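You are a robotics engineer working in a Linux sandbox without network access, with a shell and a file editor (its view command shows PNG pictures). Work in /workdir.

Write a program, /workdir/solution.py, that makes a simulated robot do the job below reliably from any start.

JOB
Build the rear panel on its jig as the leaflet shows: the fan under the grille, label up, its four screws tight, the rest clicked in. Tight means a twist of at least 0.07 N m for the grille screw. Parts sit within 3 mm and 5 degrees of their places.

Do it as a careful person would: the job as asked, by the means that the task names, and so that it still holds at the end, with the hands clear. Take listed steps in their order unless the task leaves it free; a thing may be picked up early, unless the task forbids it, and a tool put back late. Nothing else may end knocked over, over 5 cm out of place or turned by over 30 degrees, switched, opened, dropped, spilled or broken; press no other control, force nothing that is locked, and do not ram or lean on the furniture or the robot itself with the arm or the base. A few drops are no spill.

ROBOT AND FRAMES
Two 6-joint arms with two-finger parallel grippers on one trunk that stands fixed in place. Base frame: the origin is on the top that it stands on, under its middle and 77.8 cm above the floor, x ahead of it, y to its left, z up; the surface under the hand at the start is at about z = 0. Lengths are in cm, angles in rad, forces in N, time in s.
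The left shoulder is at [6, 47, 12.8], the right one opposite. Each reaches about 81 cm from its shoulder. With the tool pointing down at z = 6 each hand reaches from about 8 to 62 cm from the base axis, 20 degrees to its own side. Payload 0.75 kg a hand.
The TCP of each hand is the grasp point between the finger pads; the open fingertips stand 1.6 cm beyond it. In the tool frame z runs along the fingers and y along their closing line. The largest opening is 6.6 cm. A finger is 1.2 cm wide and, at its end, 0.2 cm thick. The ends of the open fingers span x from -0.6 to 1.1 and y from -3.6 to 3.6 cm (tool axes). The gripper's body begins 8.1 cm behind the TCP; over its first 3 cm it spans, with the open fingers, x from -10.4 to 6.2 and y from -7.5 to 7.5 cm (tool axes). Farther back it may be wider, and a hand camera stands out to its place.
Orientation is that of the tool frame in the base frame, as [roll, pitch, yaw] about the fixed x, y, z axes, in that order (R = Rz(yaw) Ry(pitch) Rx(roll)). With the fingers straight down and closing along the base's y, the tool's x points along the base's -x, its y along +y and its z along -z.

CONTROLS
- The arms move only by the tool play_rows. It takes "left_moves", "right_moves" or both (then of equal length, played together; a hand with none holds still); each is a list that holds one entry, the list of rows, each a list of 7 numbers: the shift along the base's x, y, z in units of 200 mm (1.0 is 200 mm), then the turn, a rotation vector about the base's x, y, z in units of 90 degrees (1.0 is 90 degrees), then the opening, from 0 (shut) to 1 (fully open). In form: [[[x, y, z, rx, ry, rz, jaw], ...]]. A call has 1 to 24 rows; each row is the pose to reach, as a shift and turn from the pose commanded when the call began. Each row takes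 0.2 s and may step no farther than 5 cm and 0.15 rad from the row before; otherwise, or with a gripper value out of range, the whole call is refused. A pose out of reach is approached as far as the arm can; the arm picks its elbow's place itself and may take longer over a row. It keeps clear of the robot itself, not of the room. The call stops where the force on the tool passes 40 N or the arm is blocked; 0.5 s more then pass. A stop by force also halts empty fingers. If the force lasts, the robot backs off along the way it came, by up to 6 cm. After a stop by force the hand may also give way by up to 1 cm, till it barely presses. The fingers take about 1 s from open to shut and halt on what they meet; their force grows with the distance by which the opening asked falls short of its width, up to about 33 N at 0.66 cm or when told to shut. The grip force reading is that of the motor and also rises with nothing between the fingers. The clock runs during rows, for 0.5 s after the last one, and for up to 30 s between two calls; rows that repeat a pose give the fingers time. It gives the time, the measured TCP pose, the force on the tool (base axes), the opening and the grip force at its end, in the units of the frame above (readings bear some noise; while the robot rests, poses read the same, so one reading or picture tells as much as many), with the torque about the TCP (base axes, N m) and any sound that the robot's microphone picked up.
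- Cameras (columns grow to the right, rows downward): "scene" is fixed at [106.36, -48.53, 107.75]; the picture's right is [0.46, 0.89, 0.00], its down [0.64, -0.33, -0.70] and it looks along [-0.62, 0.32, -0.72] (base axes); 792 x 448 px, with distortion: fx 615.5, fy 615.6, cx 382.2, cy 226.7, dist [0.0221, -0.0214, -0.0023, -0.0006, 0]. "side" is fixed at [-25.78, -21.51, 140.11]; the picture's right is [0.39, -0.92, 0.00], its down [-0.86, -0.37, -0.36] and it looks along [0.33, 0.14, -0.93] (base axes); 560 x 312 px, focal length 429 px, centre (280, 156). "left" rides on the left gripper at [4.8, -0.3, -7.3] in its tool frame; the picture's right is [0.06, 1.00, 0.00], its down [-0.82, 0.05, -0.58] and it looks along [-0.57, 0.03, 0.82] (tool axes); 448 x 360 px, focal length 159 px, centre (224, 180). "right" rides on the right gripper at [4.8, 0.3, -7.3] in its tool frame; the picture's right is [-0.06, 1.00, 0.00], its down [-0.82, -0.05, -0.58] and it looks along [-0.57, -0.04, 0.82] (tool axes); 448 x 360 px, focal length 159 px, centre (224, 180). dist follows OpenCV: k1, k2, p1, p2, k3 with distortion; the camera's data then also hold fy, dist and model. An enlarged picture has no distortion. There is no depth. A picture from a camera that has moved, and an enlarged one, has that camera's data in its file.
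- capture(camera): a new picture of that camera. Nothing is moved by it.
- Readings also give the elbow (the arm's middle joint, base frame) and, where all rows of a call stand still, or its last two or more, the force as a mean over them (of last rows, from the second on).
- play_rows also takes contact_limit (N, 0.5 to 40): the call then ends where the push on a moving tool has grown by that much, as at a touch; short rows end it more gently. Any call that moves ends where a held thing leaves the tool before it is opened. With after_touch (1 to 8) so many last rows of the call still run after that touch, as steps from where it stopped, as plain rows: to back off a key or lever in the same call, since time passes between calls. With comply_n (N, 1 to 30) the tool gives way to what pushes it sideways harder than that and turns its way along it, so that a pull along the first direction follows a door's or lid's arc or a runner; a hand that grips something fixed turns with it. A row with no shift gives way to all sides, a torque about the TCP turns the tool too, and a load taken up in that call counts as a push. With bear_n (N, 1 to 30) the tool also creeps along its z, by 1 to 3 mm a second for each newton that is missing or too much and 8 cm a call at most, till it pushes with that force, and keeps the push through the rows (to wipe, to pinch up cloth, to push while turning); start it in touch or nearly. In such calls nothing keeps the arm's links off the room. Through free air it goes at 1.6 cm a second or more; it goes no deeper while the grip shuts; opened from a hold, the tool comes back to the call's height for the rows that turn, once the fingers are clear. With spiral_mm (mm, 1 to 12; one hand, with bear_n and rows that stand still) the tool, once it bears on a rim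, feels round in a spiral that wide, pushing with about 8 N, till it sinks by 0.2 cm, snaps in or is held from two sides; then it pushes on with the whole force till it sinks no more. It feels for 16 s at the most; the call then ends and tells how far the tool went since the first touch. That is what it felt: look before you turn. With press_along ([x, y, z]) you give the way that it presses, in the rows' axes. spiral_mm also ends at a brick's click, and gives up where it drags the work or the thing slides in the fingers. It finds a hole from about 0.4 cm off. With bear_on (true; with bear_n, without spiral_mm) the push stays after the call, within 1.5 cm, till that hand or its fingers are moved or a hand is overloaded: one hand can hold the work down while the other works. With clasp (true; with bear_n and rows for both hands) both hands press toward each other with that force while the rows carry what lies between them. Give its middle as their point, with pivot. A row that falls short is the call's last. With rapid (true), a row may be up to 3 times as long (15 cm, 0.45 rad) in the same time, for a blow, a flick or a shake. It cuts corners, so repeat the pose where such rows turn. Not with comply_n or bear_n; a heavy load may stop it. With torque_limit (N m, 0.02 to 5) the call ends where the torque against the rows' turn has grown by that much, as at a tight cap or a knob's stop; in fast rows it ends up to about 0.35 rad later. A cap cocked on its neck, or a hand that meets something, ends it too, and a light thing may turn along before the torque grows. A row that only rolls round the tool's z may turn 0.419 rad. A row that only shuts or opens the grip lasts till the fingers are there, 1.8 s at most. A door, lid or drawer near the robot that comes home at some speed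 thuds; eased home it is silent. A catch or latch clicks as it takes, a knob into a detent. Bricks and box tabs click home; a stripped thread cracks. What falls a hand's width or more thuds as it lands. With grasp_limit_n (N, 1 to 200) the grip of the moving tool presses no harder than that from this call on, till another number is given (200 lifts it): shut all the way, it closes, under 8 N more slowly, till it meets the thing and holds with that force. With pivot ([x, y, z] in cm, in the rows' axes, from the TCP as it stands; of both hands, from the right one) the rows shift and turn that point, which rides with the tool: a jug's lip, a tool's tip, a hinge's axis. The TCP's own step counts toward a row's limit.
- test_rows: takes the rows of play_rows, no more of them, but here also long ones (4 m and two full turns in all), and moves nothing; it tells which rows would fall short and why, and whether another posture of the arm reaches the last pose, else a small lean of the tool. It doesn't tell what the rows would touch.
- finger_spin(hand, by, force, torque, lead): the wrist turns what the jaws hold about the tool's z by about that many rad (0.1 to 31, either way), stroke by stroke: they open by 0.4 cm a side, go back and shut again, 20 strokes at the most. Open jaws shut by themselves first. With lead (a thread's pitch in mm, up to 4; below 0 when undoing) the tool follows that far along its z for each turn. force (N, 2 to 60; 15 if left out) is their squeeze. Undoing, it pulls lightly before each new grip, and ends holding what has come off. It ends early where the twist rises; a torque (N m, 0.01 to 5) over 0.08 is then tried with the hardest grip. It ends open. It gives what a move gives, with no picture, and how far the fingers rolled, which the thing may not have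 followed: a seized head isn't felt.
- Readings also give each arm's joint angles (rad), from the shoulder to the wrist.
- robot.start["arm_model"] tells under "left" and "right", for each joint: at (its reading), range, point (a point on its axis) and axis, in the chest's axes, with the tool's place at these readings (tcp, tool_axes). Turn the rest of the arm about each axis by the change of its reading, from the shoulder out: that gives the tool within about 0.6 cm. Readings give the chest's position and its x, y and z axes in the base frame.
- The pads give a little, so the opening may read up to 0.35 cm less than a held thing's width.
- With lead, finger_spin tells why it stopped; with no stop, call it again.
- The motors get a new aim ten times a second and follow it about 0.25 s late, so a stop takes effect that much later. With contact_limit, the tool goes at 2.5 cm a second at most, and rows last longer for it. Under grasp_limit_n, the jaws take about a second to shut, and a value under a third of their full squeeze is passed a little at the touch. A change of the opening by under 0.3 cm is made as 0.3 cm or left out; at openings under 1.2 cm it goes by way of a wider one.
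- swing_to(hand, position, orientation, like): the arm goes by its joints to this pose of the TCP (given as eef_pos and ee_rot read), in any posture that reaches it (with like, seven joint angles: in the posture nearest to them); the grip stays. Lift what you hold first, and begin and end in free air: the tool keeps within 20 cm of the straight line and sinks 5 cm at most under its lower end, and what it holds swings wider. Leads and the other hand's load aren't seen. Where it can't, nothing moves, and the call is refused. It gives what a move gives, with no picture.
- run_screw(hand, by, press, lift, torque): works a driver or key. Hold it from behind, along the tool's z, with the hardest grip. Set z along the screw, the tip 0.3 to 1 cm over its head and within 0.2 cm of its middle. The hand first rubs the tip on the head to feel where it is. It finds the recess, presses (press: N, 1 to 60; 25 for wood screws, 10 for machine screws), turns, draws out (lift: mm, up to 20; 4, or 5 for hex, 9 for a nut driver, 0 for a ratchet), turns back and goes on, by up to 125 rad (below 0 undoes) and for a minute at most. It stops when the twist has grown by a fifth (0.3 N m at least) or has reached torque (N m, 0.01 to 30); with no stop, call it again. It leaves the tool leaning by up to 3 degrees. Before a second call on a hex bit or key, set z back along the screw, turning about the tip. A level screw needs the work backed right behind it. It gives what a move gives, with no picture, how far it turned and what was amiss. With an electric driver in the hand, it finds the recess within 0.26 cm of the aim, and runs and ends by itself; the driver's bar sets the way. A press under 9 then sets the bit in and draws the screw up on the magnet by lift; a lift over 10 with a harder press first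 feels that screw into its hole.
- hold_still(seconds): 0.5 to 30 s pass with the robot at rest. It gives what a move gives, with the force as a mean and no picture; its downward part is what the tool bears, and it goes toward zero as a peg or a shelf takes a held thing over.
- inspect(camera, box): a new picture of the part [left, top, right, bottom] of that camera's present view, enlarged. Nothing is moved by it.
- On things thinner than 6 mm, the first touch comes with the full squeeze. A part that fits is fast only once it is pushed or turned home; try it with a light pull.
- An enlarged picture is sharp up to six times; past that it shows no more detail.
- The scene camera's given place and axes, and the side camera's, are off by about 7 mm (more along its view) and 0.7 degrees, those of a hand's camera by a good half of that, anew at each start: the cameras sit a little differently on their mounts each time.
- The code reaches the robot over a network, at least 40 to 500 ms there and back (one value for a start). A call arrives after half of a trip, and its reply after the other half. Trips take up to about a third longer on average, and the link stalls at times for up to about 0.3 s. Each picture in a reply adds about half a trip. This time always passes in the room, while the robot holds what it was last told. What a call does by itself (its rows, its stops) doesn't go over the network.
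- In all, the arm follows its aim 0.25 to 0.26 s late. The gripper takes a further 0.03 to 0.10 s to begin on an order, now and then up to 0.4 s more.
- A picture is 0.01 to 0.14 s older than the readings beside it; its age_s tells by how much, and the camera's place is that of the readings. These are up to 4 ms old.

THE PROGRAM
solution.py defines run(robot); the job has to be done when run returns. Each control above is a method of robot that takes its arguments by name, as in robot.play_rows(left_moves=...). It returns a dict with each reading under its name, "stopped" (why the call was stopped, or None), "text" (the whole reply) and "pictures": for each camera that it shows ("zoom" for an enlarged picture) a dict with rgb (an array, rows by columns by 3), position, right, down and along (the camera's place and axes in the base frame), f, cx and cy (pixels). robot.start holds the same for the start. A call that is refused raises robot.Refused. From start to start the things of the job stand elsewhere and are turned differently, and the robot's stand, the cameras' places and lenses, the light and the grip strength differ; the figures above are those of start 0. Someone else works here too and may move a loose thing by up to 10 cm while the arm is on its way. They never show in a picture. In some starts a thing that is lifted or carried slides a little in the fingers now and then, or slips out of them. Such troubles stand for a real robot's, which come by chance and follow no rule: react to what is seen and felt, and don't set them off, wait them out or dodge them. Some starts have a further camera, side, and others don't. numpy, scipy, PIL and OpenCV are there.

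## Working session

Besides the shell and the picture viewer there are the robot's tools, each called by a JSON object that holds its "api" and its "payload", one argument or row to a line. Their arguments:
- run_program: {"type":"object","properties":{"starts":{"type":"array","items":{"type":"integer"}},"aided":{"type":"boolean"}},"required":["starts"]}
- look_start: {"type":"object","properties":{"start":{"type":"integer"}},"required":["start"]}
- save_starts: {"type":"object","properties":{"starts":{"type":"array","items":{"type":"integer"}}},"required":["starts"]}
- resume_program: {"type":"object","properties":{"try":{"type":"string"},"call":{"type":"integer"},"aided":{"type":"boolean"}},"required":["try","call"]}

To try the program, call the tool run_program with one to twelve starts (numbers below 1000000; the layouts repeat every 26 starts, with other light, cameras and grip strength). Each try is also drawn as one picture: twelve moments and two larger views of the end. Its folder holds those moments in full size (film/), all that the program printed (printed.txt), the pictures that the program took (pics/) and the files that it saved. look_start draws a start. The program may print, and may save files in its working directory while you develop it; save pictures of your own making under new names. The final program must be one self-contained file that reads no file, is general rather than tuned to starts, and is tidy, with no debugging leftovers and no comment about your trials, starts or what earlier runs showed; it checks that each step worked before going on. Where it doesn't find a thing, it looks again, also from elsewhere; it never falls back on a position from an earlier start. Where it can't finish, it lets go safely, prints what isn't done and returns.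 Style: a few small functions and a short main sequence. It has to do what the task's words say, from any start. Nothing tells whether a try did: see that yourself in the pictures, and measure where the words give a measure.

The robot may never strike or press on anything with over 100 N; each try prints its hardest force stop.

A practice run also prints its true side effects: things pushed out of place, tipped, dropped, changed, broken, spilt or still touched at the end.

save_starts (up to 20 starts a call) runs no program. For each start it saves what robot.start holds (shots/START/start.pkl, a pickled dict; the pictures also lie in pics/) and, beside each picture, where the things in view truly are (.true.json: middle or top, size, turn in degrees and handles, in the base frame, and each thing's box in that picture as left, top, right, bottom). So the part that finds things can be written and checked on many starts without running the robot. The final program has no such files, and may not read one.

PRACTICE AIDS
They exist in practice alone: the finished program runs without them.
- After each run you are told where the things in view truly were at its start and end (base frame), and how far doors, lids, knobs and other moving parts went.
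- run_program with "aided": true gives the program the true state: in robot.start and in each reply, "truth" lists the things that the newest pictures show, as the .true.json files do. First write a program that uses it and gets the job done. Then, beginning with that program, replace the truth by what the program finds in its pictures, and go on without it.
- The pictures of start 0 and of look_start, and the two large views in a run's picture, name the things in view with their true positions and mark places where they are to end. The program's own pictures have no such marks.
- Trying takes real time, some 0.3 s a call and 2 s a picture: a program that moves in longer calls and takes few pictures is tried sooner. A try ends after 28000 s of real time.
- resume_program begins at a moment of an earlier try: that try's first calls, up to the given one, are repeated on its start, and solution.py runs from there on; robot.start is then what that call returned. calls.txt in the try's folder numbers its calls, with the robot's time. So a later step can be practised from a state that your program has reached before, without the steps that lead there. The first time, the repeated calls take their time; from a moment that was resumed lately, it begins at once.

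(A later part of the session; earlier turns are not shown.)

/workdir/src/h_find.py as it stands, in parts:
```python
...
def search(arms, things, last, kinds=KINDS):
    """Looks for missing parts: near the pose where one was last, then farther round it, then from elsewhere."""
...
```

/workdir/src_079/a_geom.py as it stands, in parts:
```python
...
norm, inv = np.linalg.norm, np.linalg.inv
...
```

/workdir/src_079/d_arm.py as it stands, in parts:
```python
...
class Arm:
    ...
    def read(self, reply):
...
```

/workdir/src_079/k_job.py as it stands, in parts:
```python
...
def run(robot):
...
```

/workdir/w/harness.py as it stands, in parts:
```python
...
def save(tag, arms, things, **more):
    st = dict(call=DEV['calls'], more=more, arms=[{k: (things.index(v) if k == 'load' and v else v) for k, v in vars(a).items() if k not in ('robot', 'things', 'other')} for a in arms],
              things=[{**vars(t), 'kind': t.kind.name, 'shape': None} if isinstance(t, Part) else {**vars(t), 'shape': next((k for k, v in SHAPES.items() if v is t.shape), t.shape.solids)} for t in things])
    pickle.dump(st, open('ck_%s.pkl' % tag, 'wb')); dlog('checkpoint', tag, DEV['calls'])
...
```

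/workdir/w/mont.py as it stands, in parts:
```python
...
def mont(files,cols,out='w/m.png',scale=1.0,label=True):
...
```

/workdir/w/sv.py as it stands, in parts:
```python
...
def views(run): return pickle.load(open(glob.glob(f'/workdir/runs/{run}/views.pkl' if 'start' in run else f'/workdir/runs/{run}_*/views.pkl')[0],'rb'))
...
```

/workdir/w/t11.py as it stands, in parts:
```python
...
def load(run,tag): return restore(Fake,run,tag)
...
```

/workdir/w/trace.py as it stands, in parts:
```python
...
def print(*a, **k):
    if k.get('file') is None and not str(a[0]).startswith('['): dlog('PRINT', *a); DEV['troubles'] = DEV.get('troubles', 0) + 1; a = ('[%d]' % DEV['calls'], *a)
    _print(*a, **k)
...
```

```bash
cd /workdir && ls runs/079_start65 runs/079_start65/film && tail -30 runs/079_start65/calls.txt | cut -c1-150 && ls runs/079_start65/pics | tail -30 && cat w/at.py w/pick.py && cat w/harness.py w/trace.py exp/full.py
```

```text
runs/079_start65:
calls.txt
film
film.png
pics
printed.txt
solution.py

runs/079_start65/film:
00_0s.png
01_27s.png
02_68s.png
03_96s.png
04_123s.png
05_157s.png
06_228s.png
07_287s.png
08_357s.png
09_445s.png
10_618s.png
11_726s.png
287 629.4 s inspect
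288 635.3 s play_rows
289 637.2 s play_rows
290 637.5 s inspect
291 641.2 s play_rows
292 641.5 s inspect
293 647.3 s play_rows
294 648.7 s play_rows
295 649.7 s swing_to
296 653.1 s play_rows
297 653.4 s inspect
298 657.0 s play_rows
299 658.0 s swing_to
300 662.0 s play_rows
301 662.2 s inspect
302 672.2 s play_rows
303 672.5 s inspect
304 674.2 s play_rows
305 676.3 s play_rows
306 677.6 s play_rows
307 678.0 s inspect
308 683.7 s play_rows
309 685.1 s play_rows
310 685.4 s inspect
311 719.8 s play_rows
312 720.8 s swing_to
313 722.2 s play_rows
314 723.2 s swing_to
315 724.6 s play_rows
316 725.6 s swing_to
316_right.json
316_right.png
318_right.json
318_right.png
320_right.json
320_right.png
322_right.json
322_right.png
324_right.json
324_right.png
326_right.json
326_right.png
331_right.json
331_right.png
333_zoom.json
333_zoom.png
336_zoom.json
336_zoom.png
338_zoom.json
338_zoom.png
344_zoom.json
344_zoom.png
348_zoom.json
348_zoom.png
350_zoom.json
350_zoom.png
354_zoom.json
354_zoom.png
357_zoom.json
357_zoom.png
"""at.py COLS SCALE RUN:CALL[,CALL..] ... -> w/m.png : the views taken at (or just before) these calls"""
import sys, pickle, numpy as np, cv2
from PIL import Image
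cols, k = int(sys.argv[1]), float(sys.argv[2]); ims = []
for a in sys.argv[3:]:
    run, calls = a.split(':'); V = pickle.load(open('/workdir/runs/%s/views.pkl' % run, 'rb'))
    for c in calls.split(','):
        v = [v for v in V if v['call'] <= int(c)][-1]
        im = cv2.resize((255 * (v['rgb'][::-1, ::-1] / 255.) ** .75).astype(np.uint8), None, fx=k, fy=k, interpolation=cv2.INTER_AREA)
        cv2.putText(im, '%s:%d %s' % (run.split('start')[1], v['call'], v['side'][0]), (2, 12), 0, .45, (255, 255, 0), 1); ims.append(im)
H = max(i.shape[0] for i in ims); W = max(i.shape[1] for i in ims); o = np.zeros((H * ((len(ims) + cols - 1) // cols), W * cols, 3), np.uint8)
for j, i in enumerate(ims): o[j // cols * H:j // cols * H + i.shape[0], j % cols * W:j % cols * W + i.shape[1]] = i
Image.fromarray(o).save('/workdir/w/m.png')
# pick.py COLS SCALE run:call ... -> montage of dbg pictures at these calls
import sys,glob,cv2,numpy as np
from PIL import Image
cols,k=int(sys.argv[1]),float(sys.argv[2]);F=[]
for a in sys.argv[3:]:
    r,c=a.split(':')
    for cc in c.split(','):
        lo,hi=(cc.split('-')*2)[:2]
        F+=[f for f in sorted(glob.glob(f'/workdir/runs/{r}/dbg/*.jpg')) if int(lo)<=int(f.split('/')[-1][:4])<=int(hi)]
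ims=[cv2.resize(np.array(Image.open(f)),None,fx=k,fy=k,interpolation=cv2.INTER_AREA) for f in F[:40]]
H=max(i.shape[0] for i in ims);W=max(i.shape[1] for i in ims);o=np.zeros((H*((len(ims)+cols-1)//cols),W*cols,3),np.uint8)
for j,i in enumerate(ims):o[j//cols*H:j//cols*H+i.shape[0],j%cols*W:j%cols*W+i.shape[1]]=i
Image.fromarray(o).save('/workdir/w/m.png');print(len(F))


# ================================================================ DEV HARNESS (not in the final file)
import pickle, time, os, traceback
from PIL import Image
np.set_printoptions(precision=2, suppress=True, linewidth=200)
DEV = dict(n=0, calls=0, log=open('dev.txt', 'w'), truth={}, views=[], fits=[], replies=[], t0=time.time())
def dlog(*a): print('[%d]' % DEV['calls'], *a, file=DEV['log'], flush=True)
def say(*a): print('[%d]' % DEV['calls'], *a); dlog(*a)
def extra(text): return ' | '.join(t for t in text.split('\n') if not t.startswith(('left_', 'right_', 'chest', 'time', 'pictures')) and 'joints allow' not in t and 'stops so far' not in t and 'of its own' not in t and t)
class Spy:
    def __init__(s, robot): s.r = robot; s.start = robot.start; s.Refused = robot.Refused; s.take(robot.start)
    def take(s, r):
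        if r.get('truth') is not None: DEV['truth'] = r['truth']; note_truth()
        if 'left_ft_force' in r: DEV['force'] = {k: r[k + '_ft_force'] for k in ('left', 'right')}
    def __getattr__(s, name):
        def call(**k):
            DEV['calls'] += 1
            r = getattr(s.r, name)(**k); s.take(r); DEV['last'] = r
            if name not in ('capture', 'inspect', 'test_rows'):
                DEV['replies'].append(dict({k: v for k, v in r.items() if k not in ('pictures', 'text', 'truth')}, call=DEV['calls']))
                side = k.get('hand') or ('left' if 'left_moves' in k else 'right')
                dlog(name, side, {a: (len(b[0]) if a.endswith('moves') else np.round(b, 2).tolist() if not isinstance(b, str) else b) for a, b in k.items()}, 't', r.get('time'), r[side + '_eef_pos'], 'F', r[side + '_ft_force'], 'w', r[side + '_gripper_width'], r[side + '_grasp_force'], r['stopped'] or '', extra(r['text']))
            elif name == 'test_rows': dlog(name, extra(r['text']))
            return r
        return call
def draw(view, items, tag, k=1):
    im = cv2.resize((255 * (view.rgb / 255.) ** .75).astype(np.uint8), None, fx=k, fy=k)
    for (sh, T), col in zip(items, [(255, 0, 0), (255, 255, 0), (0, 255, 255)] * 20):
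        P, _ = sh.visible_edges(view, T, 3); uv = ((view.project(apply(T, P)) + .5) * k).astype(int); im[uv[:, 1], uv[:, 0]] = col
    im = np.ascontiguousarray(im[::-1, ::-1]); cv2.putText(im, '%d %s' % (DEV['calls'], tag), (2, 12), 0, .45, (255, 255, 0), 1)
    os.makedirs('dbg', exist_ok=True); DEV['n'] += 1
    Image.fromarray(im).save('dbg/%04d_%03d_%s.jpg' % (DEV['calls'], DEV['n'] % 1000, tag.split()[0]), quality=92)
def shape_name(sh): return next((k.lower() for k, v in globals().items() if v is sh and k.isupper()), 'x')
_seek = seek
def seek(view, shape, guess, *a, **k):
    f = _seek(view, shape, guess, *a, **k); d = between(guess, f.T); d[3:] *= 57.3
    dlog('fit', shape_name(shape), 'share %.2f' % f.share, 'moved', d, 'at', f.T[:3, 3])
    if DEV.get('quiet'): return f
    DEV['fits'].append(dict(view=len(DEV['views']) - 1, shape=shape_name(shape), guess=guess, args=a, T=f.T, share=f.share, blockers=[(shape_name(s), T) for s, T in view.blockers]))
    draw(view, [(shape, f.T)], '%s %.2f' % (shape_name(shape), f.share))
    return f
_look = Arm.look
def _look2(s, *a, **k):
    v = _look(s, *a, **k)
    DEV['views'].append(dict(call=DEV['calls'], side=s.side, rgb=v.rgb, f=v.f, cx=v.centre[0] + .5, cy=v.centre[1] + .5, T=v.T, tool=s.tool(), w=s.opening, q=s.q, pic=camera_pose(list(DEV['last']['pictures'].values())[0]), tag=DEV.get('tag'), truth=DEV['truth']))
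    return v
Arm.look = _look2
BY_NAME = {k.name: k for k in KINDS}
SHAPES = {k: v for k, v in globals().items() if isinstance(v, Shape)}
def save(tag, arms, things, **more):
    st = dict(call=DEV['calls'], more=more, arms=[{k: (things.index(v) if k == 'load' and v else v) for k, v in vars(a).items() if k not in ('robot', 'things', 'other')} for a in arms],
              things=[{**vars(t), 'kind': t.kind.name, 'shape': None} if isinstance(t, Part) else {**vars(t), 'shape': next((k for k, v in SHAPES.items() if v is t.shape), t.shape.solids)} for t in things])
    pickle.dump(st, open('ck_%s.pkl' % tag, 'wb')); dlog('checkpoint', tag, DEV['calls'])
def restore(robot, run, tag):
    import glob
    st = pickle.load(open(glob.glob('/workdir/runs/%s/ck_%s.pkl' % (run if 'start' in run else run + '_*', tag))[0], 'rb')); DEV['calls'] = st['call']; things = []; arms = []
    for d in st['things']:
        t = Part(BY_NAME[d['kind']], None) if 'kind' in d else Thing(SHAPES[d['shape']] if isinstance(d['shape'], str) else Shape(d['shape']), None)
        vars(t).update({k: v for k, v in d.items() if k not in ('kind', 'shape') and not (k == 'cover' and 'kind' in d)}); things.append(t)
    things[:3] = robot_things()
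    for d in st['arms']:
        a = Arm.__new__(Arm); a.latched = False; vars(a).update(d, robot=robot, things=things); a.posture = list(robot.start[a.side + '_joint angles']); a.load = None if d['load'] is None else things[d['load']]; arms.append(a)
    arms[0].other, arms[1].other = arms[::-1]
    DEV['more'] = st['more']
    return arms, things, next(t for t in things if t.shape is JIG)
NAMES = {'exhaust fan': 'fan', 'rear panel': 'panel', 'grille screw': 'screw', 'power inlet': 'inlet', 'snap-in rocker': 'rocker', 'grommet': 'grommet', 'port blank': 'port blank', 'slot blank': 'slot blank'}
def true_part(t):
    k = BY_NAME[NAMES[t['name']]]; R = spin(Z, t['yaw'] + 90 * (k is SLOT_BLANKS)) @ spin(X if k is ROCKERS else Y, t['tilt'])
    return Part(k, pose(t['centre']) @ R @ pose(-k.shape.middle))
def truth(name): return [(t['centre'], t['yaw'], t['tilt']) for t in DEV['truth'] if name in t['name'] and 'yaw' in t]
def snap(arm, tag, point=None, size=8):
    v = arm.look(apply(arm.tool(), TIP) if point is None else point, size); draw(v, [], tag); return v
def deg(d): return np.r_[d[:3], np.degrees(d[3:])]
_run = run
def run(robot):
    try: experiment(Spy(robot))
    except Enough: print('enough')
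    except Exception: print(traceback.format_exc()[-700:])
    finally:
        pickle.dump(DEV['views'], open('views.pkl', 'wb')); pickle.dump(DEV['replies'], open('replies.pkl', 'wb')); pickle.dump(DEV['fits'], open('fits.pkl', 'wb')); print('real %.0f s, %d calls' % (time.time() - DEV['t0'], DEV['calls']))
def relocate(part, off=(.68, .15, 0)):
    ts = [true_part(t) for t in DEV['truth'] if NAMES.get(t['name']) == part.kind.name and 'yaw' in t]
    part.T = pose(off) @ min(ts, key=lambda t: norm(t.T[:3, 3] - part.T[:3, 3])).T
def force(arm): return DEV['force'][arm.side]
_follow = Arm.follow
def _follow2(s, path, *a, **k):
    q0 = s.q; r = _follow(s, path, *a, **k); m = lambda v: (np.array(v) * 1000).round().astype(int).tolist()
    dlog('   follow want', m(path[-1] - q0), 'miss', m(path[-1] - s.q), 'aim-q', m(inverse(s.aim, s.sign) - s.q), 'tip miss', (between(s.tool() @ pose(TIP), s.tool(path[-1]) @ pose(TIP))[:3]).round(2))
    return r
Arm.follow = _follow2
def nearest_twin(part, T): return min(T @ part.kind.twins, key=lambda t: norm(between(t, part.T)[3:]))
def said(r): return extra(r['text'])
def of(things, k): return [t for t in things if getattr(t, 'kind', None) is k]

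_identify = identify
def identify(view, patch, free, kinds, things):
    DEV['quiet'] = True; r = _identify(view, patch, free, kinds, things); DEV['quiet'] = False
    dlog('identify', '%.2f' % r[0], r[2] and (r[2].name, apply(r[1], r[2].shape.middle), r[1][:3, 2]), 'area', patch.sum())
    if r[2] or patch.sum() > 400:
        v = View(dict(rgb=view.rgb.copy(), f=view.f, cx=view.centre[0] + .5, cy=view.centre[1] + .5), view.T, view.blockers)
        v.rgb[(cv2.dilate(patch, np.ones((3, 3))) - patch) > 0] = (0, 255, 255)
        draw(v, [(r[2].shape, r[1])] if r[2] else [], 'id %s %.2f' % (r[2] and r[2].name, r[0]))
    return r
def note_truth():
    for t in DEV['truth']:
        if t['name'] in NAMES and 'yaw' in t: DEV.setdefault('all', {})[t['name'], tuple(np.round(t['centre']))] = t
def compare(things):
    ts = [true_part(t) for t in DEV.get('all', {}).values()]; ps = [t for t in things if isinstance(t, Part)]; out = []
    pairs = [(p, min([t for t in ts if t.kind is p.kind] or [p], key=lambda t: norm(t.middle() - p.middle()))) for p in ps]
    off = np.median([p.middle() - t.middle() for p, t in pairs], 0)
    for p, t in pairs:
        d = norm(p.middle() - t.middle() - off); a = min(np.degrees(norm(between(p.T @ w, t.T)[3:])) for w in p.kind.twins)
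        if p.kind is SCREWS: a = min(np.degrees(np.arccos(np.clip(p.T[:3, 2] @ (spin(Z, f) @ t.T)[:3, 2], -1, 1))) for f in (0, 90, 180, 270))
        if p.kind is ROCKERS: a = min(a, np.degrees(norm(between(p.T, t.T @ spin(X, -164))[3:])))
        if d > .35 or a > 12: out.append('%s at %s off %.2f cm %.0f deg' % (p.kind.name, p.middle().round(1), d, a))
    return off, out

# ---- dev tracing of the handling
def true_near(part):
    ts = [t for t in DEV['truth'] if NAMES.get(t['name']) == part.kind.name and 'yaw' in t]
    t = min(ts, key=lambda t: norm(t['centre'] - part.middle()), default=None)
    return t and (t['centre'], t['yaw'], t['tilt'])
_plan = plan
def plan(arms, part, goal, direct, doubt):
    t0 = time.process_time(); r = _plan(arms, part, goal, direct, doubt)
    if not r: dlog('PLAN none', part.kind.name, part.middle()); DEV.pop('grip', 0); return r
    arm, g, a, b, final = r; G = part.kind.grips[g]
    lean = lambda T: np.degrees(np.arccos(-(T @ G)[2, 2]))
    dlog('PLAN', part.kind.name, arm.side, 'from', part.middle().round(1), 'to', b[:3, 3].round(1), 'z %.2f' % b[2, 2], 'final', final, 'lean %.0f %.0f' % (lean(a), lean(b)), 'w', part.kind.widths[g], '%.1f s' % (time.process_time() - t0)); DEV['grip'] = G
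    return r
_gauge = gauge
def gauge(arm):
    h = arm.held; _gauge(arm); d = deg(between(arm.tool() @ h, arm.tool() @ arm.held))
    dlog('GAUGE', arm.load.kind.name, 'change', d, 'vs nominal', deg(between(inv(DEV['grip']), arm.held)) if 'grip' in DEV else '', 'w', arm.opening, 'depth %.2f' % apply(inv(arm.camera(arm.q, arm.errors)), arm.load.middle())[2])
_fit_in = fit_in
def fit_in(arm, seat):
    part = arm.load; _fit_in(arm, seat); dlog('FITTED', part.kind.name, part.middle(), true_near(part))
def wrap(name):
    f = globals()[name]
    def g(arm, seat):
        r = f(arm, seat); dlog('ENTER', name, r, deg(between(seat, arm.tool() @ arm.held)), force(arm), arm.latched); return r
    globals()[name] = g
for n in ('lay_in', 'click_in', 'stand_in'): wrap(n)
_thumb = thumb
def thumb(arm, seat): dlog('THUMB'); return _thumb(arm, seat)
_makeshift = makeshift
def makeshift(arms, part):
    arm, g, w = _makeshift(arms, part); T = part.T @ g
    dlog('PLAN makeshift', arm.side, 'w', w, 'lean %.0f' % np.degrees(np.arccos(-T[2, 2])), 'room %.2f' % arm.gaps(arm.joints(raised(T, .3))[None], gape(w), .4, [part])[0]); return arm, g, w
_print = print
def print(*a, **k):
    if k.get('file') is None and not str(a[0]).startswith('['): dlog('PRINT', *a); DEV['troubles'] = DEV.get('troubles', 0) + 1; a = ('[%d]' % DEV['calls'], *a)
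    _print(*a, **k)
_in_seat = in_seat
def in_seat(arm, part, seat):
    T = _in_seat(arm, part, seat); dlog('SEATED', part.kind.name, T is not None and deg(between(seat, T)), true_near(part)); return T
_stroke = stroke
def stroke(arm, screw, hold, angle, force):
    r = _stroke(arm, screw, hold, angle, force); p = DEV['replies'][-2]
    dlog('STROKE', force, '%.2f' % r, 'turned %.2f' % screw.turned, 'w', p[arm.side + '_gripper_width'], 'M', p[arm.side + '_moment'][2], 'Fz', p[arm.side + '_ft_force'][2])
    return r
class Enough(Exception): pass
_pending = pending
def pending(things, mounted):
    for s in _pending(things, mounted):
        if s[0] != DEV.get('step') and 'arms' in DEV:
            if not any(a.load for a in DEV['arms']): save(s[0].replace('fit ', '').replace('tighten screw', 't').replace(' ', ''), DEV['arms'], things)
            dlog('STEP', s[0]); DEV['step'] = s[0]
            if DEV.get('verbose'): say('STEP', s[0])
            if DEV.get('until') and DEV['until'] in s[0]: raise Enough
        DEV['seen'] = DEV.get('seen', []) + [s[0]]
        if DEV.get('troubles', 0) > DEV.get('limit', 7) and 'arms' in DEV: raise Enough
        yield s
_build = build
def build(arms, things, mounted):
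    DEV['arms'] = arms; DEV['tag'] = 'work'
    try: _build(arms, things, mounted)
    finally: DEV.pop('arms'); save('end', arms, things)
def go(robot, run, tag, until=None):
    arms, things, jig = restore(robot, run, tag); DEV['until'] = until
    try: build(arms, things, raised(jig.T, PANEL_LEVEL)); withdraw(arms)
    except Enough: pass
    say('undone', [s[0] for s in _pending(things, raised(jig.T, PANEL_LEVEL))][:3])
_rummage = rummage
def rummage(arms, things, kind, last):
    global seek
    fits = []; old = seek; t0 = time.process_time()
    def spy(view, *a):
        f = _seek(view, *a); fits.append((view, f)); return f
    seek = spy; n = len(things)
    try: _rummage(arms, things, kind, last)
    finally: seek = old
    if len(fits) > 400:
        pairs = sorted(zip(fits[400::2], fits[401::2]), key=lambda p: -min(p[0][1].share, p[1][1].share)); top = []
        for (v, f), (w, g) in pairs:
            if all(norm(apply(f.T, kind.shape.middle) - apply(h.T, kind.shape.middle)) > .8 or norm(between(f.T, h.T)[3:]) > 1 for h, _ in top): top.append((f, g))
        dlog('RUMMAGE', kind.name, len(things) > n, [('%.2f %.2f' % (f.share, g.share), apply(f.T, kind.shape.middle).round(1).tolist()) for f, g in top[:2]], true_near(Part(kind, top[0][0].T)), '%.0f s' % (time.process_time() - t0))
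        draw(v, [(kind.shape, top[0][0].T)], 'rummage %.2f' % top[0][0].share); draw(w, [(kind.shape, top[0][1].T)], 'rummage %.2f' % top[0][1].share)
_alight = Arm.alight
def _alight2(s, T, point, tolerance, beyond):
    _alight(s, T, point, tolerance, beyond)
    if beyond == SCREWS.entry: dlog('PECK')
Arm.alight = _alight2
def experiment(robot): _run(robot)
```

View /workdir/runs/079_start62/film.png

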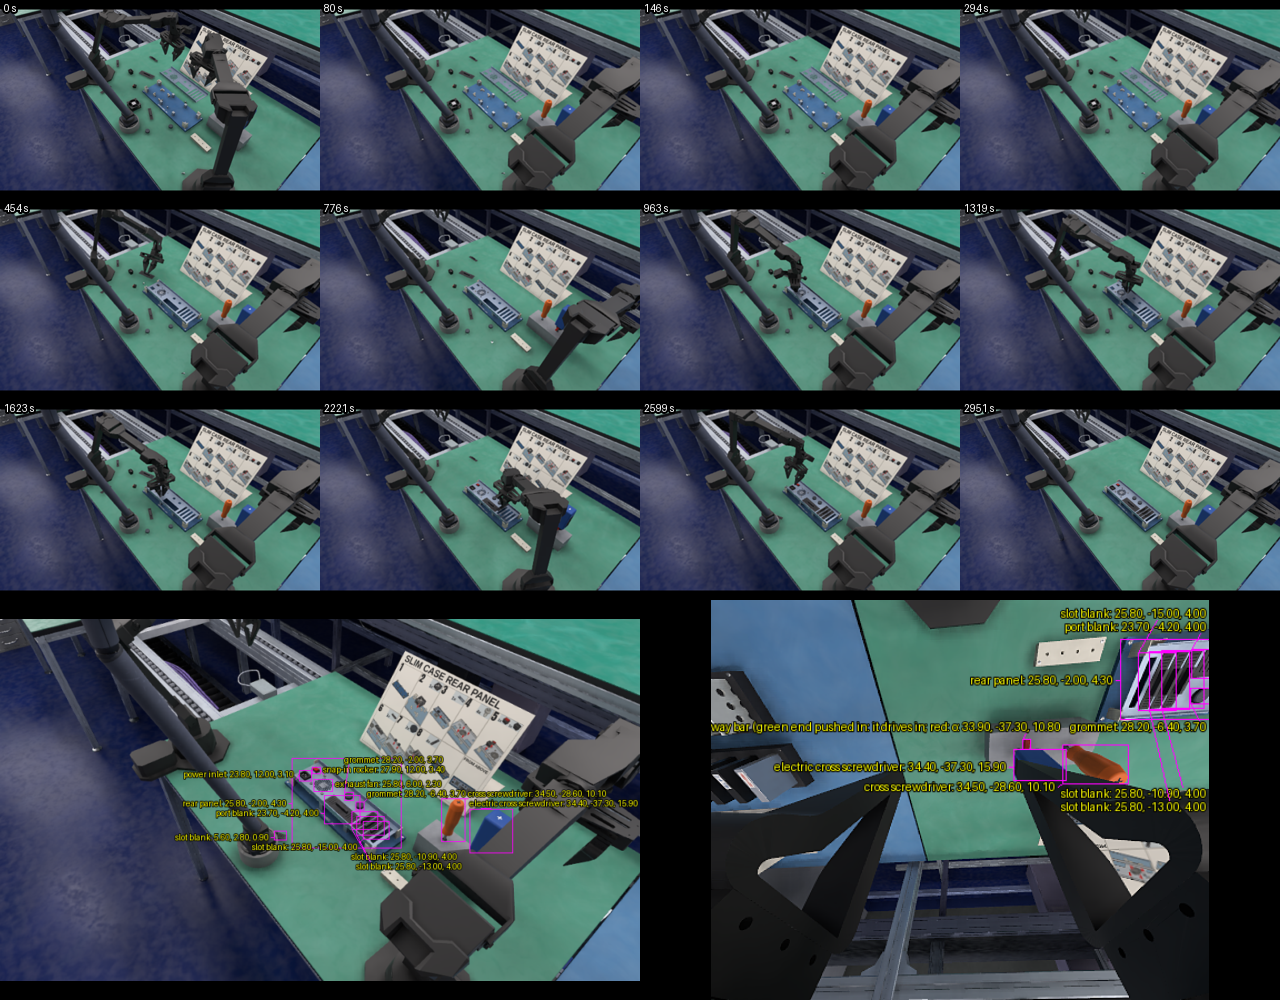

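```bash
cd /workdir && ls runs/079_start65/pics | grep zoom.png | tail -22 | tr '\n' ' '; echo; ls runs/079_start62/pics | grep png | tail -14 | tr '\n' ' '; cat w/mont.py | head -20; F=$(ls runs/079_start65/pics/*zoom.png | tail -14); G=$(ls runs/079_start62/pics/*zoom.png | tail -6); python w/mont.py 5 0.6 $F $G
```

```text
166_zoom.png 171_zoom.png 173_zoom.png 175_zoom.png 178_zoom.png 180_zoom.png 182_zoom.png 184_zoom.png 189_zoom.png 212_zoom.png 217_zoom.png 221_zoom.png 276_zoom.png 281_zoom.png 333_zoom.png 336_zoom.png 338_zoom.png 344_zoom.png 348_zoom.png 350_zoom.png 354_zoom.png 357_zoom.png 
531_zoom.png 538_zoom.png 542_zoom.png 544_zoom.png 545_zoom.png 550_zoom.png 553_zoom.png 558_zoom.png 683_zoom.png 685_zoom.png 824_zoom.png 826_zoom.png 956_zoom.png 958_zoom.png import sys,glob
from PIL import Image, ImageDraw
def mont(files,cols,out='w/m.png',scale=1.0,label=True):
    ims=[Image.open(f).convert('RGB') for f in files]
    ims=[m.resize((int(m.width*scale),int(m.height*scale)),Image.LANCZOS) if scale!=1 else m for m in ims]
    W=max(m.width for m in ims);H=max(m.height for m in ims)
    rows=(len(ims)+cols-1)//cols
    o=Image.new('RGB',(W*cols,H*rows))
    for i,m in enumerate(ims):
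        if label: ImageDraw.Draw(m).text((2,2),files[i].split('/')[-1][:-4],fill=(255,255,0))
        o.paste(m,((i%cols)*W,(i//cols)*H))
    o.save(out)
if __name__=='__main__':
    mont(sys.argv[3:],int(sys.argv[1]),scale=float(sys.argv[2]))
```

View /workdir/w/m.png

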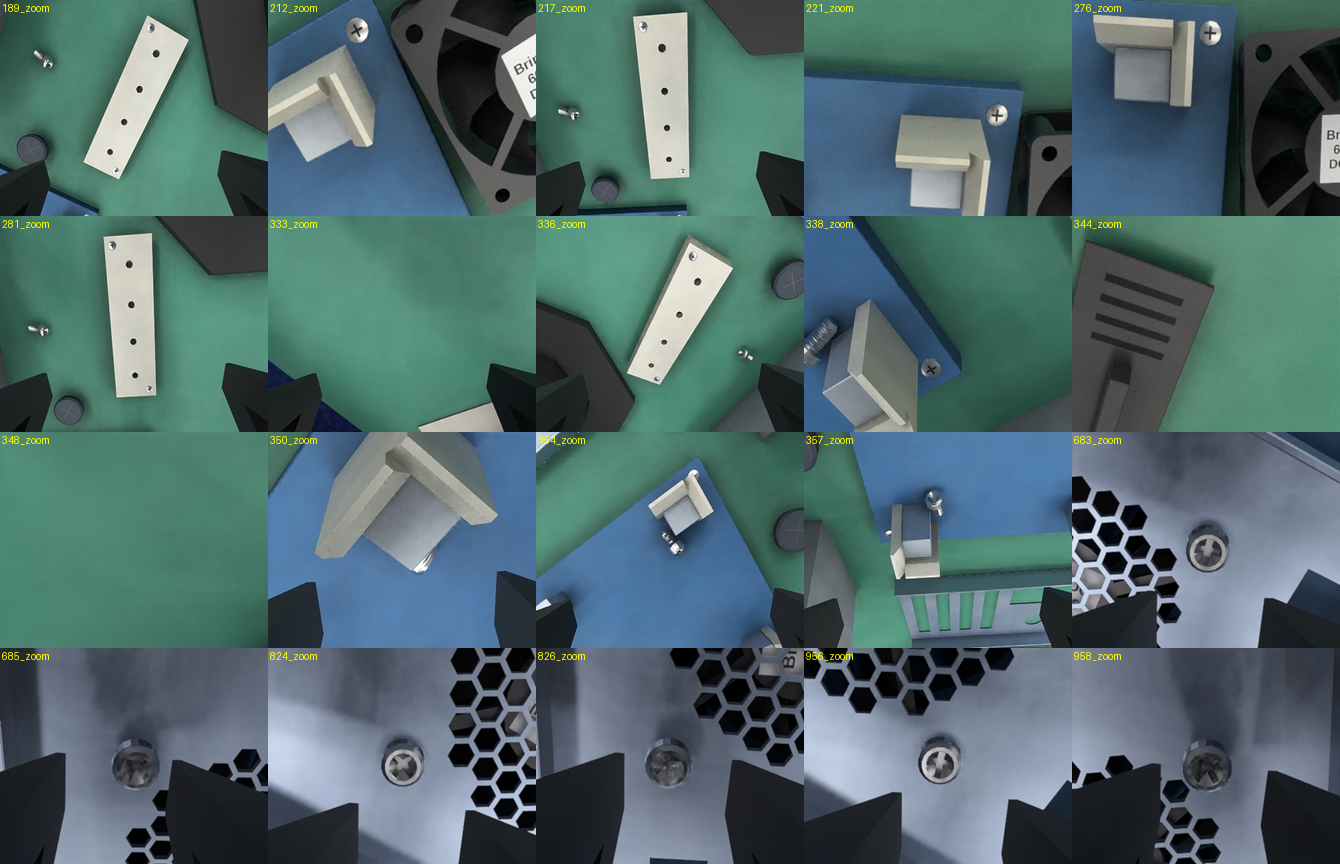

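```bash
cd /workdir && python - <<'EOF'
from PIL import Image, ImageDraw
import glob
F=sorted(glob.glob('runs/079_start62/film/*.png'))
ims=[]
for f in F:
    im=Image.open(f).convert('RGB'); W,H=im.size
    c=im.crop((int(W*.3),int(H*.4),int(W*.6),int(H*.8))).resize((330,250),Image.LANCZOS); ImageDraw.Draw(c).text((2,2),f.split('/')[-1],fill=(255,255,0)); ims.append(c)
o=Image.new('RGB',(330*4,250*3))
for i,m in enumerate(ims[:12]): o.paste(m,(i%4*330,i//4*250))
o.save('w/m.png')
EOF
cat w/t34.py w/t11.py | head -60
```

```text
"""plans from real checkpoints with the present models"""
exec(open('/workdir/w/t11.py').read())
import sys
for a in sys.argv[1:]:
    run,tag,name=a.split(':'); arms,things,jig=load(run,tag); kind=BY_NAME[name.replace('_',' ')]
    if not any(t.T is jig.T and t is not jig for t in things): things+=surroundings(jig)
    for p in loose(things,kind):
        r=_plan(arms,p,raised(jig.T,PANEL_LEVEL)@kind.seats[0],True,0)
        if r: o='%s final %s'%(r[0].side,r[4])
        else:
            try: o='makeshift '+_makeshift(arms,p)[0].side
            except Trouble: o='FAIL'
        _print(a,p.middle().round(1),o)
exec(open('/workdir/w/sv.py').read())
class Fake:
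    start={'left_joint angles':[0]*7,'right_joint angles':[0]*7}
def load(run,tag): return restore(Fake,run,tag)
def reply(run,call): return [r for r in pickle.load(open('/workdir/runs/%s/replies.pkl'%run,'rb')) if r['call']<=call][-1]
def setq(arm,r): arm.read(dict(r,text=''))
```

View /workdir/w/m.png

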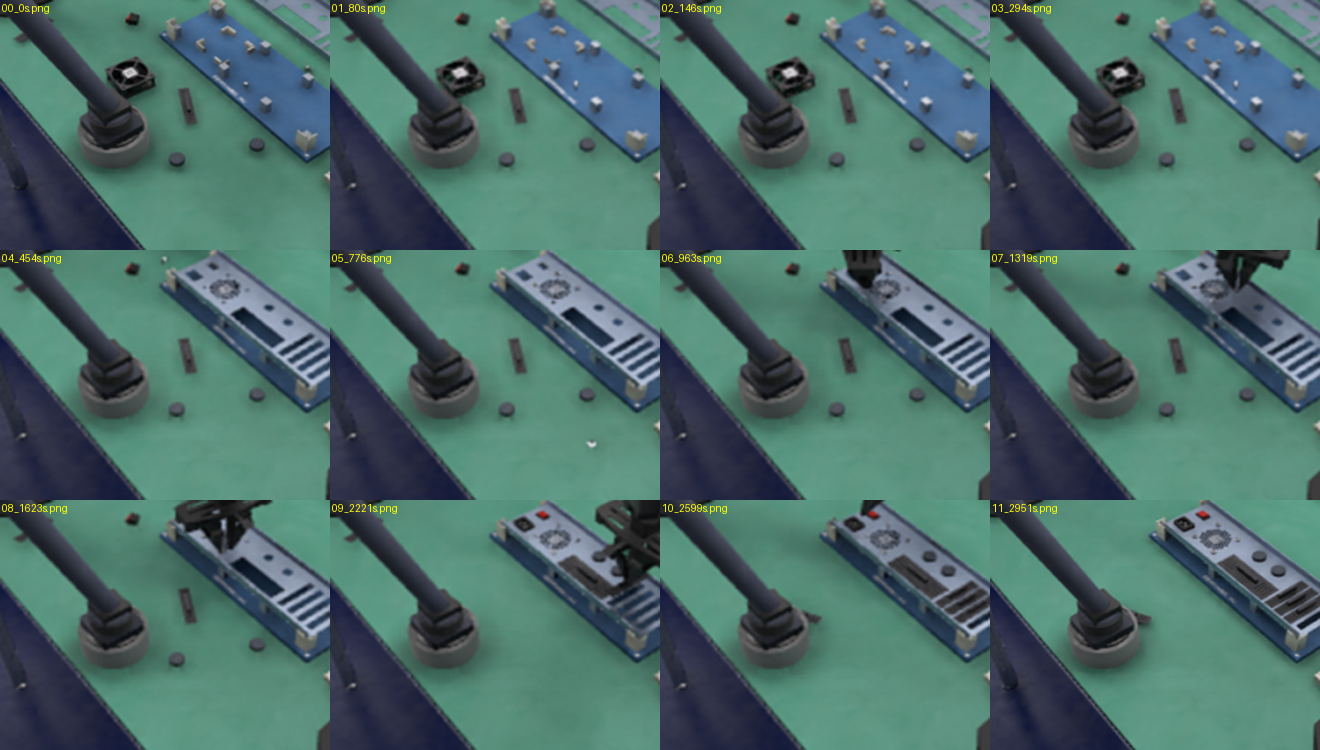

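```bash
cd /workdir && ls runs/079_start62/pics/*.png | sed 's/.*\///' | sort -n | tail -32 | tr '\n' ' '; echo; awk '$2>2330 && $2<2620' runs/079_start62/calls.txt | awk '{printf "%s:%d%s ", $1,$2,substr($4,1,1)}' | cut -c1-1800; F=$(ls runs/079_start62/pics/*.png | sed 's/.*\///' | sort -n | tail -20 | sed 's/^/runs\/079_start62\/pics\//'); python w/mont.py 5 0.55 $F
```

```text
1582_right.png 1586_right.png 1588_right.png 1591_zoom.png 1593_zoom.png 1595_zoom.png 1597_zoom.png 1599_zoom.png 1601_zoom.png 1605_zoom.png 1607_zoom.png 1611_zoom.png 1614_right.png 1619_left.png 1621_left.png 1623_left.png 1625_left.png 1627_left.png 1629_left.png 1631_left.png 1633_left.png 1636_left.png 1638_left.png 1642_right.png 1644_right.png 1646_right.png 1648_right.png 1651_right.png 1654_right.png 1657_right.png 1660_right.png 1664_zoom.png 
1296:2334p 1297:2335p 1298:2337p 1299:2338p 1300:2339p 1301:2341p 1302:2341i 1303:2347p 1304:2348p 1305:2349s 1306:2354p 1307:2356p 1308:2356i 1309:2357p 1310:2359p 1311:2360p 1312:2361p 1313:2363p 1314:2364p 1315:2365p 1316:2367p 1317:2368p 1318:2369p 1319:2371p 1320:2371i 1321:2377p 1322:2379p 1323:2379i 1324:2381p 1325:2381i 1326:2382i 1327:2383p 1328:2385p 1329:2386p 1330:2387p 1331:2399p 1332:2400s 1333:2402p 1334:2403p 1335:2404p 1336:2405p 1337:2406p 1338:2408p 1339:2408i 1340:2413p 1341:2414s 1342:2418p 1343:2418i 1344:2419p 1345:2421p 1346:2422p 1347:2423p 1348:2424p 1349:2426p 1350:2427p 1351:2428p 1352:2430p 1353:2431p 1354:2432p 1355:2434p 1356:2435p 1357:2436p 1358:2437p 1359:2439p 1360:2440p 1361:2440i 1362:2446p 1363:2448p 1364:2449p 1365:2451p 1366:2452p 1367:2453p 1368:2454i 1369:2459p 1370:2460s 1371:2466p 1372:2467p 1373:2467i 1374:2469p 1375:2470p 1376:2471p 1377:2472p 1378:2474p 1379:2475p 1380:2477p 1381:2478p 1382:2479p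 1383:2480p 1384:2482p 1385:2483p 1386:2484p 1387:2485i 1388:2490p 1389:2493p 1390:2493i 1391:2495p 1392:2496p 1393:2496i 1394:2497i 1395:2498p 1396:2499p 1397:2501p 1398:2518p 1399:2519s 1400:2520p 1401:2521p 1402:2522p 1403:2523p 1404:2525p 1405:2526p 1406:2526i 1407:2531p 1408:2532s 1409:2536p 1410:2536i 1411:2537p 1412:2539p 1413:2540p 1414:2542p 1415:2543p 1416:2544p 1417:2546p 1418:2546i 1419:2552p 1420:2555p 1421:2556p 1422:2558p 1423:2559p 1424:2560p 1425:2561p 1426:2563p 1427:2563i 1428:2569p 1429:2570p 1430:2571s 1431:2576p 1432:2577p 1433:2577i 1434:2582p 1435:2583p 1436:2583c 1437:2585p 1438:2585i 1439:2592p 1440:2593p 1441:2594s 1442:2598p 1443:2598i 1444:2603p 1445:2604c 1446:2609p 1447:2612p 1448:2612c 1449:2614p 1450:2614c 
```

View /workdir/w/m.png

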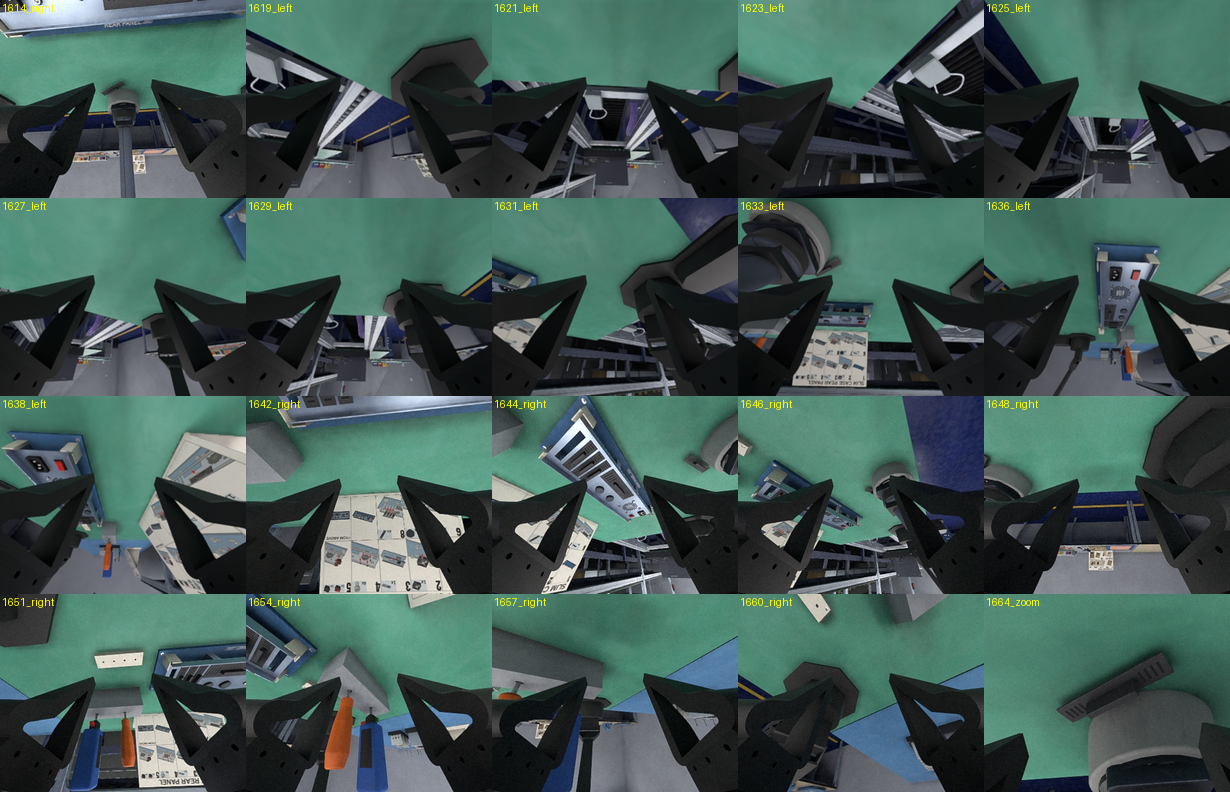

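```bash
cd /workdir && python - <<'EOF'
import glob,re,subprocess
calls=[l.split() for l in open('runs/079_start62/calls.txt') if re.match(r'\d+ ',l)]
pc=[int(c[0]) for c in calls if c[3] in('inspect','capture')]
F=sorted(glob.glob('runs/079_start62/pics/*.png'),key=lambda f:int(f.split('/')[-1].split('_')[0]))
F=F[len(F)-len(pc):]
sel=[f for c,f in zip(pc,F) if 1408<=c<=1443]
print([(c,f.split('/')[-1]) for c,f in zip(pc,F) if 1408<=c<=1443])
subprocess.run(['python','w/mont.py','4','0.7']+sel)
import json
for f in sel: 
    j=json.load(open(f[:-3]+'json')); print(f.split('/')[-1], j.get('position'))
EOF
```

```text
[(1410, '1482_zoom.png'), (1418, '1490_zoom.png'), (1427, '1499_zoom.png'), (1433, '1505_zoom.png'), (1436, '1508_right.png'), (1438, '1510_zoom.png'), (1443, '1516_zoom.png')]
1482_zoom.png [21.74, 47.16, 13.67]
1490_zoom.png [21.7, 46.91, 14.06]
1499_zoom.png [10.36, 1.17, 13.68]
1505_zoom.png [14.54, -4.73, 12.28]
1508_right.png [12.32, 0.2, 27.38]
1510_zoom.png [5.44, 2.9, 17.86]
1516_zoom.png [20.22, 10.56, 20.34]
```

View /workdir/w/m.png

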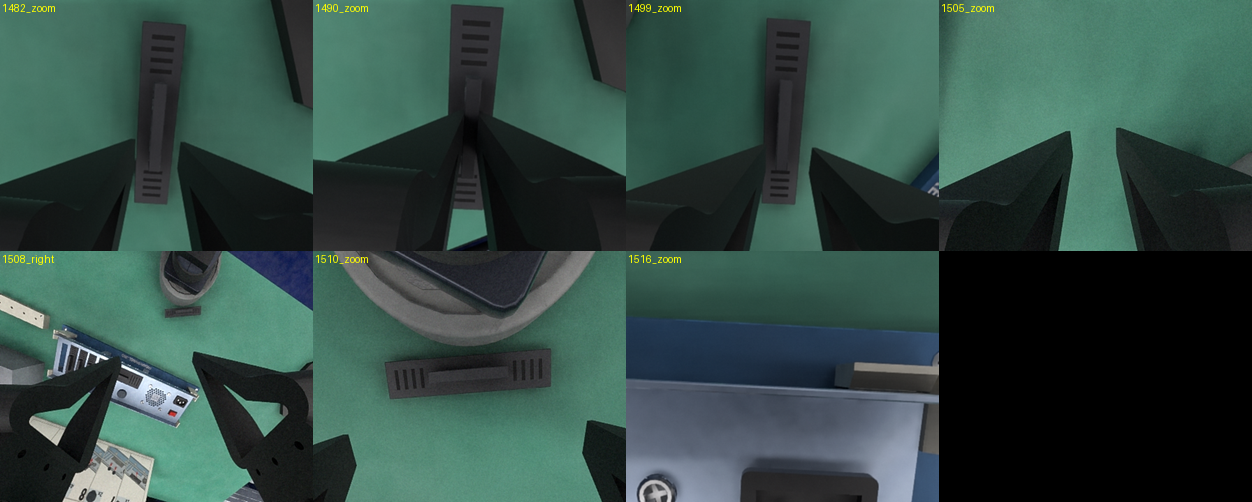

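```bash
cd /workdir && cat > w/t36.py <<'EOF'
"""moves of loose parts that weren't by the hand: true before/after around each Lost"""
import pickle,glob,re,numpy as np
NAMES = {'exhaust fan': 'fan', 'rear panel': 'panel', 'grille screw': 'screw', 'power inlet': 'inlet', 'snap-in rocker': 'rocker', 'grommet': 'grommet', 'port blank': 'port blank', 'slot blank': 'slot blank'}
for d in sorted(glob.glob('runs/06[789]_*')+glob.glob('runs/077_*')):
    try: L=open(d+'/dev.txt').read().split('\n')
    except: continue
    ev=[]
    for i,l in enumerate(L):
        m=re.match(r'\[(\d+)\] PRINT .*: the (.*) is not where',l)
        if m:
            p=[x for x in L[:i] if ' PLAN ' in x and 'from' in x][-1]; ev.append((int(m[1]),m[2],np.array(re.search(r'from \[(.*?)\]',p)[1].split(),float),int(p[1:p.index(']')])))
    if not ev: continue
    V=pickle.load(open(d+'/views.pkl','rb'))
    for c,name,at,c0 in ev:
        get=lambda vs:[t for v in vs for t in v['truth'] if NAMES.get(t['name'])==name and 'yaw' in t]
        b=get([v for v in V if v['call']<=c0]); a=get([v for v in V if c<=v['call']<c+25])
        if not b: continue
        t0=min(b[::-1],key=lambda t:round(np.linalg.norm(t['centre']-at)))
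        new=[t for t in a if all(np.linalg.norm(np.array(t['centre'])-u['centre'])>.3 for u in b[-200:])]
        if new: t=new[0]; print(d[5:],c,name,t0['centre'],t0['yaw'],'->',t['centre'],t['yaw'],'d %.1f'%np.linalg.norm(np.array(t['centre'])-t0['centre']),'calls',c-c0)
        else: print(d[5:],c,name,'not moved',c-c0)
EOF
python w/t36.py
```

```text
067_start0 331 screw [39.0, 7.8, 0.4] 144.0 -> [23.3, 8.5, 3.8] 95.0 d 16.1 calls 36
067_start1 162 screw not moved 4
067_start1 1322 rocker [40.3, 7.9, 1.1] -30.0 -> [39.1, 15.0, 1.1] 32.0 d 7.2 calls 124
067_start10 245 screw not moved 28
067_start10 268 screw [33.7, -6.0, 0.4] 163.0 -> [9.9, -20.2, 3.5] -54.0 d 27.9 calls 51
067_start10 1118 port blank [30.7, 27.1, 0.9] -73.0 -> [39.0, 22.0, 3.5] -70.0 d 10.1 calls 2
067_start11 244 screw [28.8, -0.7, 1.4] 128.0 -> [30.7, 0.1, 1.4] 87.0 d 2.1 calls 3
067_start11 292 screw not moved 33
067_start3 294 screw not moved 6
067_start3 309 screw not moved 2
067_start3 363 screw not moved 5
067_start3 378 screw [25.7, -15.0, 0.4] -159.0 -> [0.0, -17.7, 3.5] -111.0 d 26.0 calls 2
067_start3 414 screw not moved 3
067_start3 429 screw not moved 2
067_start3 484 screw not moved 7
067_start3 499 screw not moved 2
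067_start3 514 screw not moved 2
067_start4 211 screw not moved 2
067_start4 284 panel [41.2, 3.8, 0.8] -86.0 -> [38.1, 3.5, 0.8] -86.0 d 3.1 calls 12
067_start4 1125 rocker [40.4, 7.6, 1.1] -30.0 -> [37.0, 16.2, 1.1] -34.0 d 9.2 calls 136
067_start4 1232 grommet not moved 4
067_start8 327 screw [18.2, -13.3, 0.7] 163.0 -> [18.9, -13.2, 0.7] 170.0 d 0.7 calls 16
067_start8 340 screw not moved 2
067_start8 433 screw not moved 19
067_start8 476 screw [18.8, -13.2, 0.7] 170.0 -> [37.4, -8.7, 0.4] -41.0 d 19.1 calls 32
067_start9 231 screw [33.2, 3.5, 0.7] -12.0 -> [18.4, -9.1, 3.3] -117.0 d 19.6 calls 3
067_start9 429 screw not moved 6
067_start9 492 screw not moved 6
067_start9 595 screw [14.1, -15.2, 0.4] 14.0 -> [28.3, 13.5, 3.8] -30.0 d 32.2 calls 57
067_start9 610 screw not moved 6
067_start9 718 screw not moved 6
067_start9 844 screw not moved 6Traceback (most recent call last):
  File "/workdir/w/t36.py", line 11, in <module>
    p=[x for x in L[:i] if ' PLAN ' in x and 'from' in x][-1]; ev.append((int(m[1]),m[2],np.array(re.search(r'from \[(.*?)\]',p)[1].split(),float),int(p[1:p.index(']')])))
      ~~~~~~~~~~~~~~~~~~~~~~~~~~~~~~~~~~~~~~~~~~~~~~~~~~~^^^^
IndexError: list index out of range
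```

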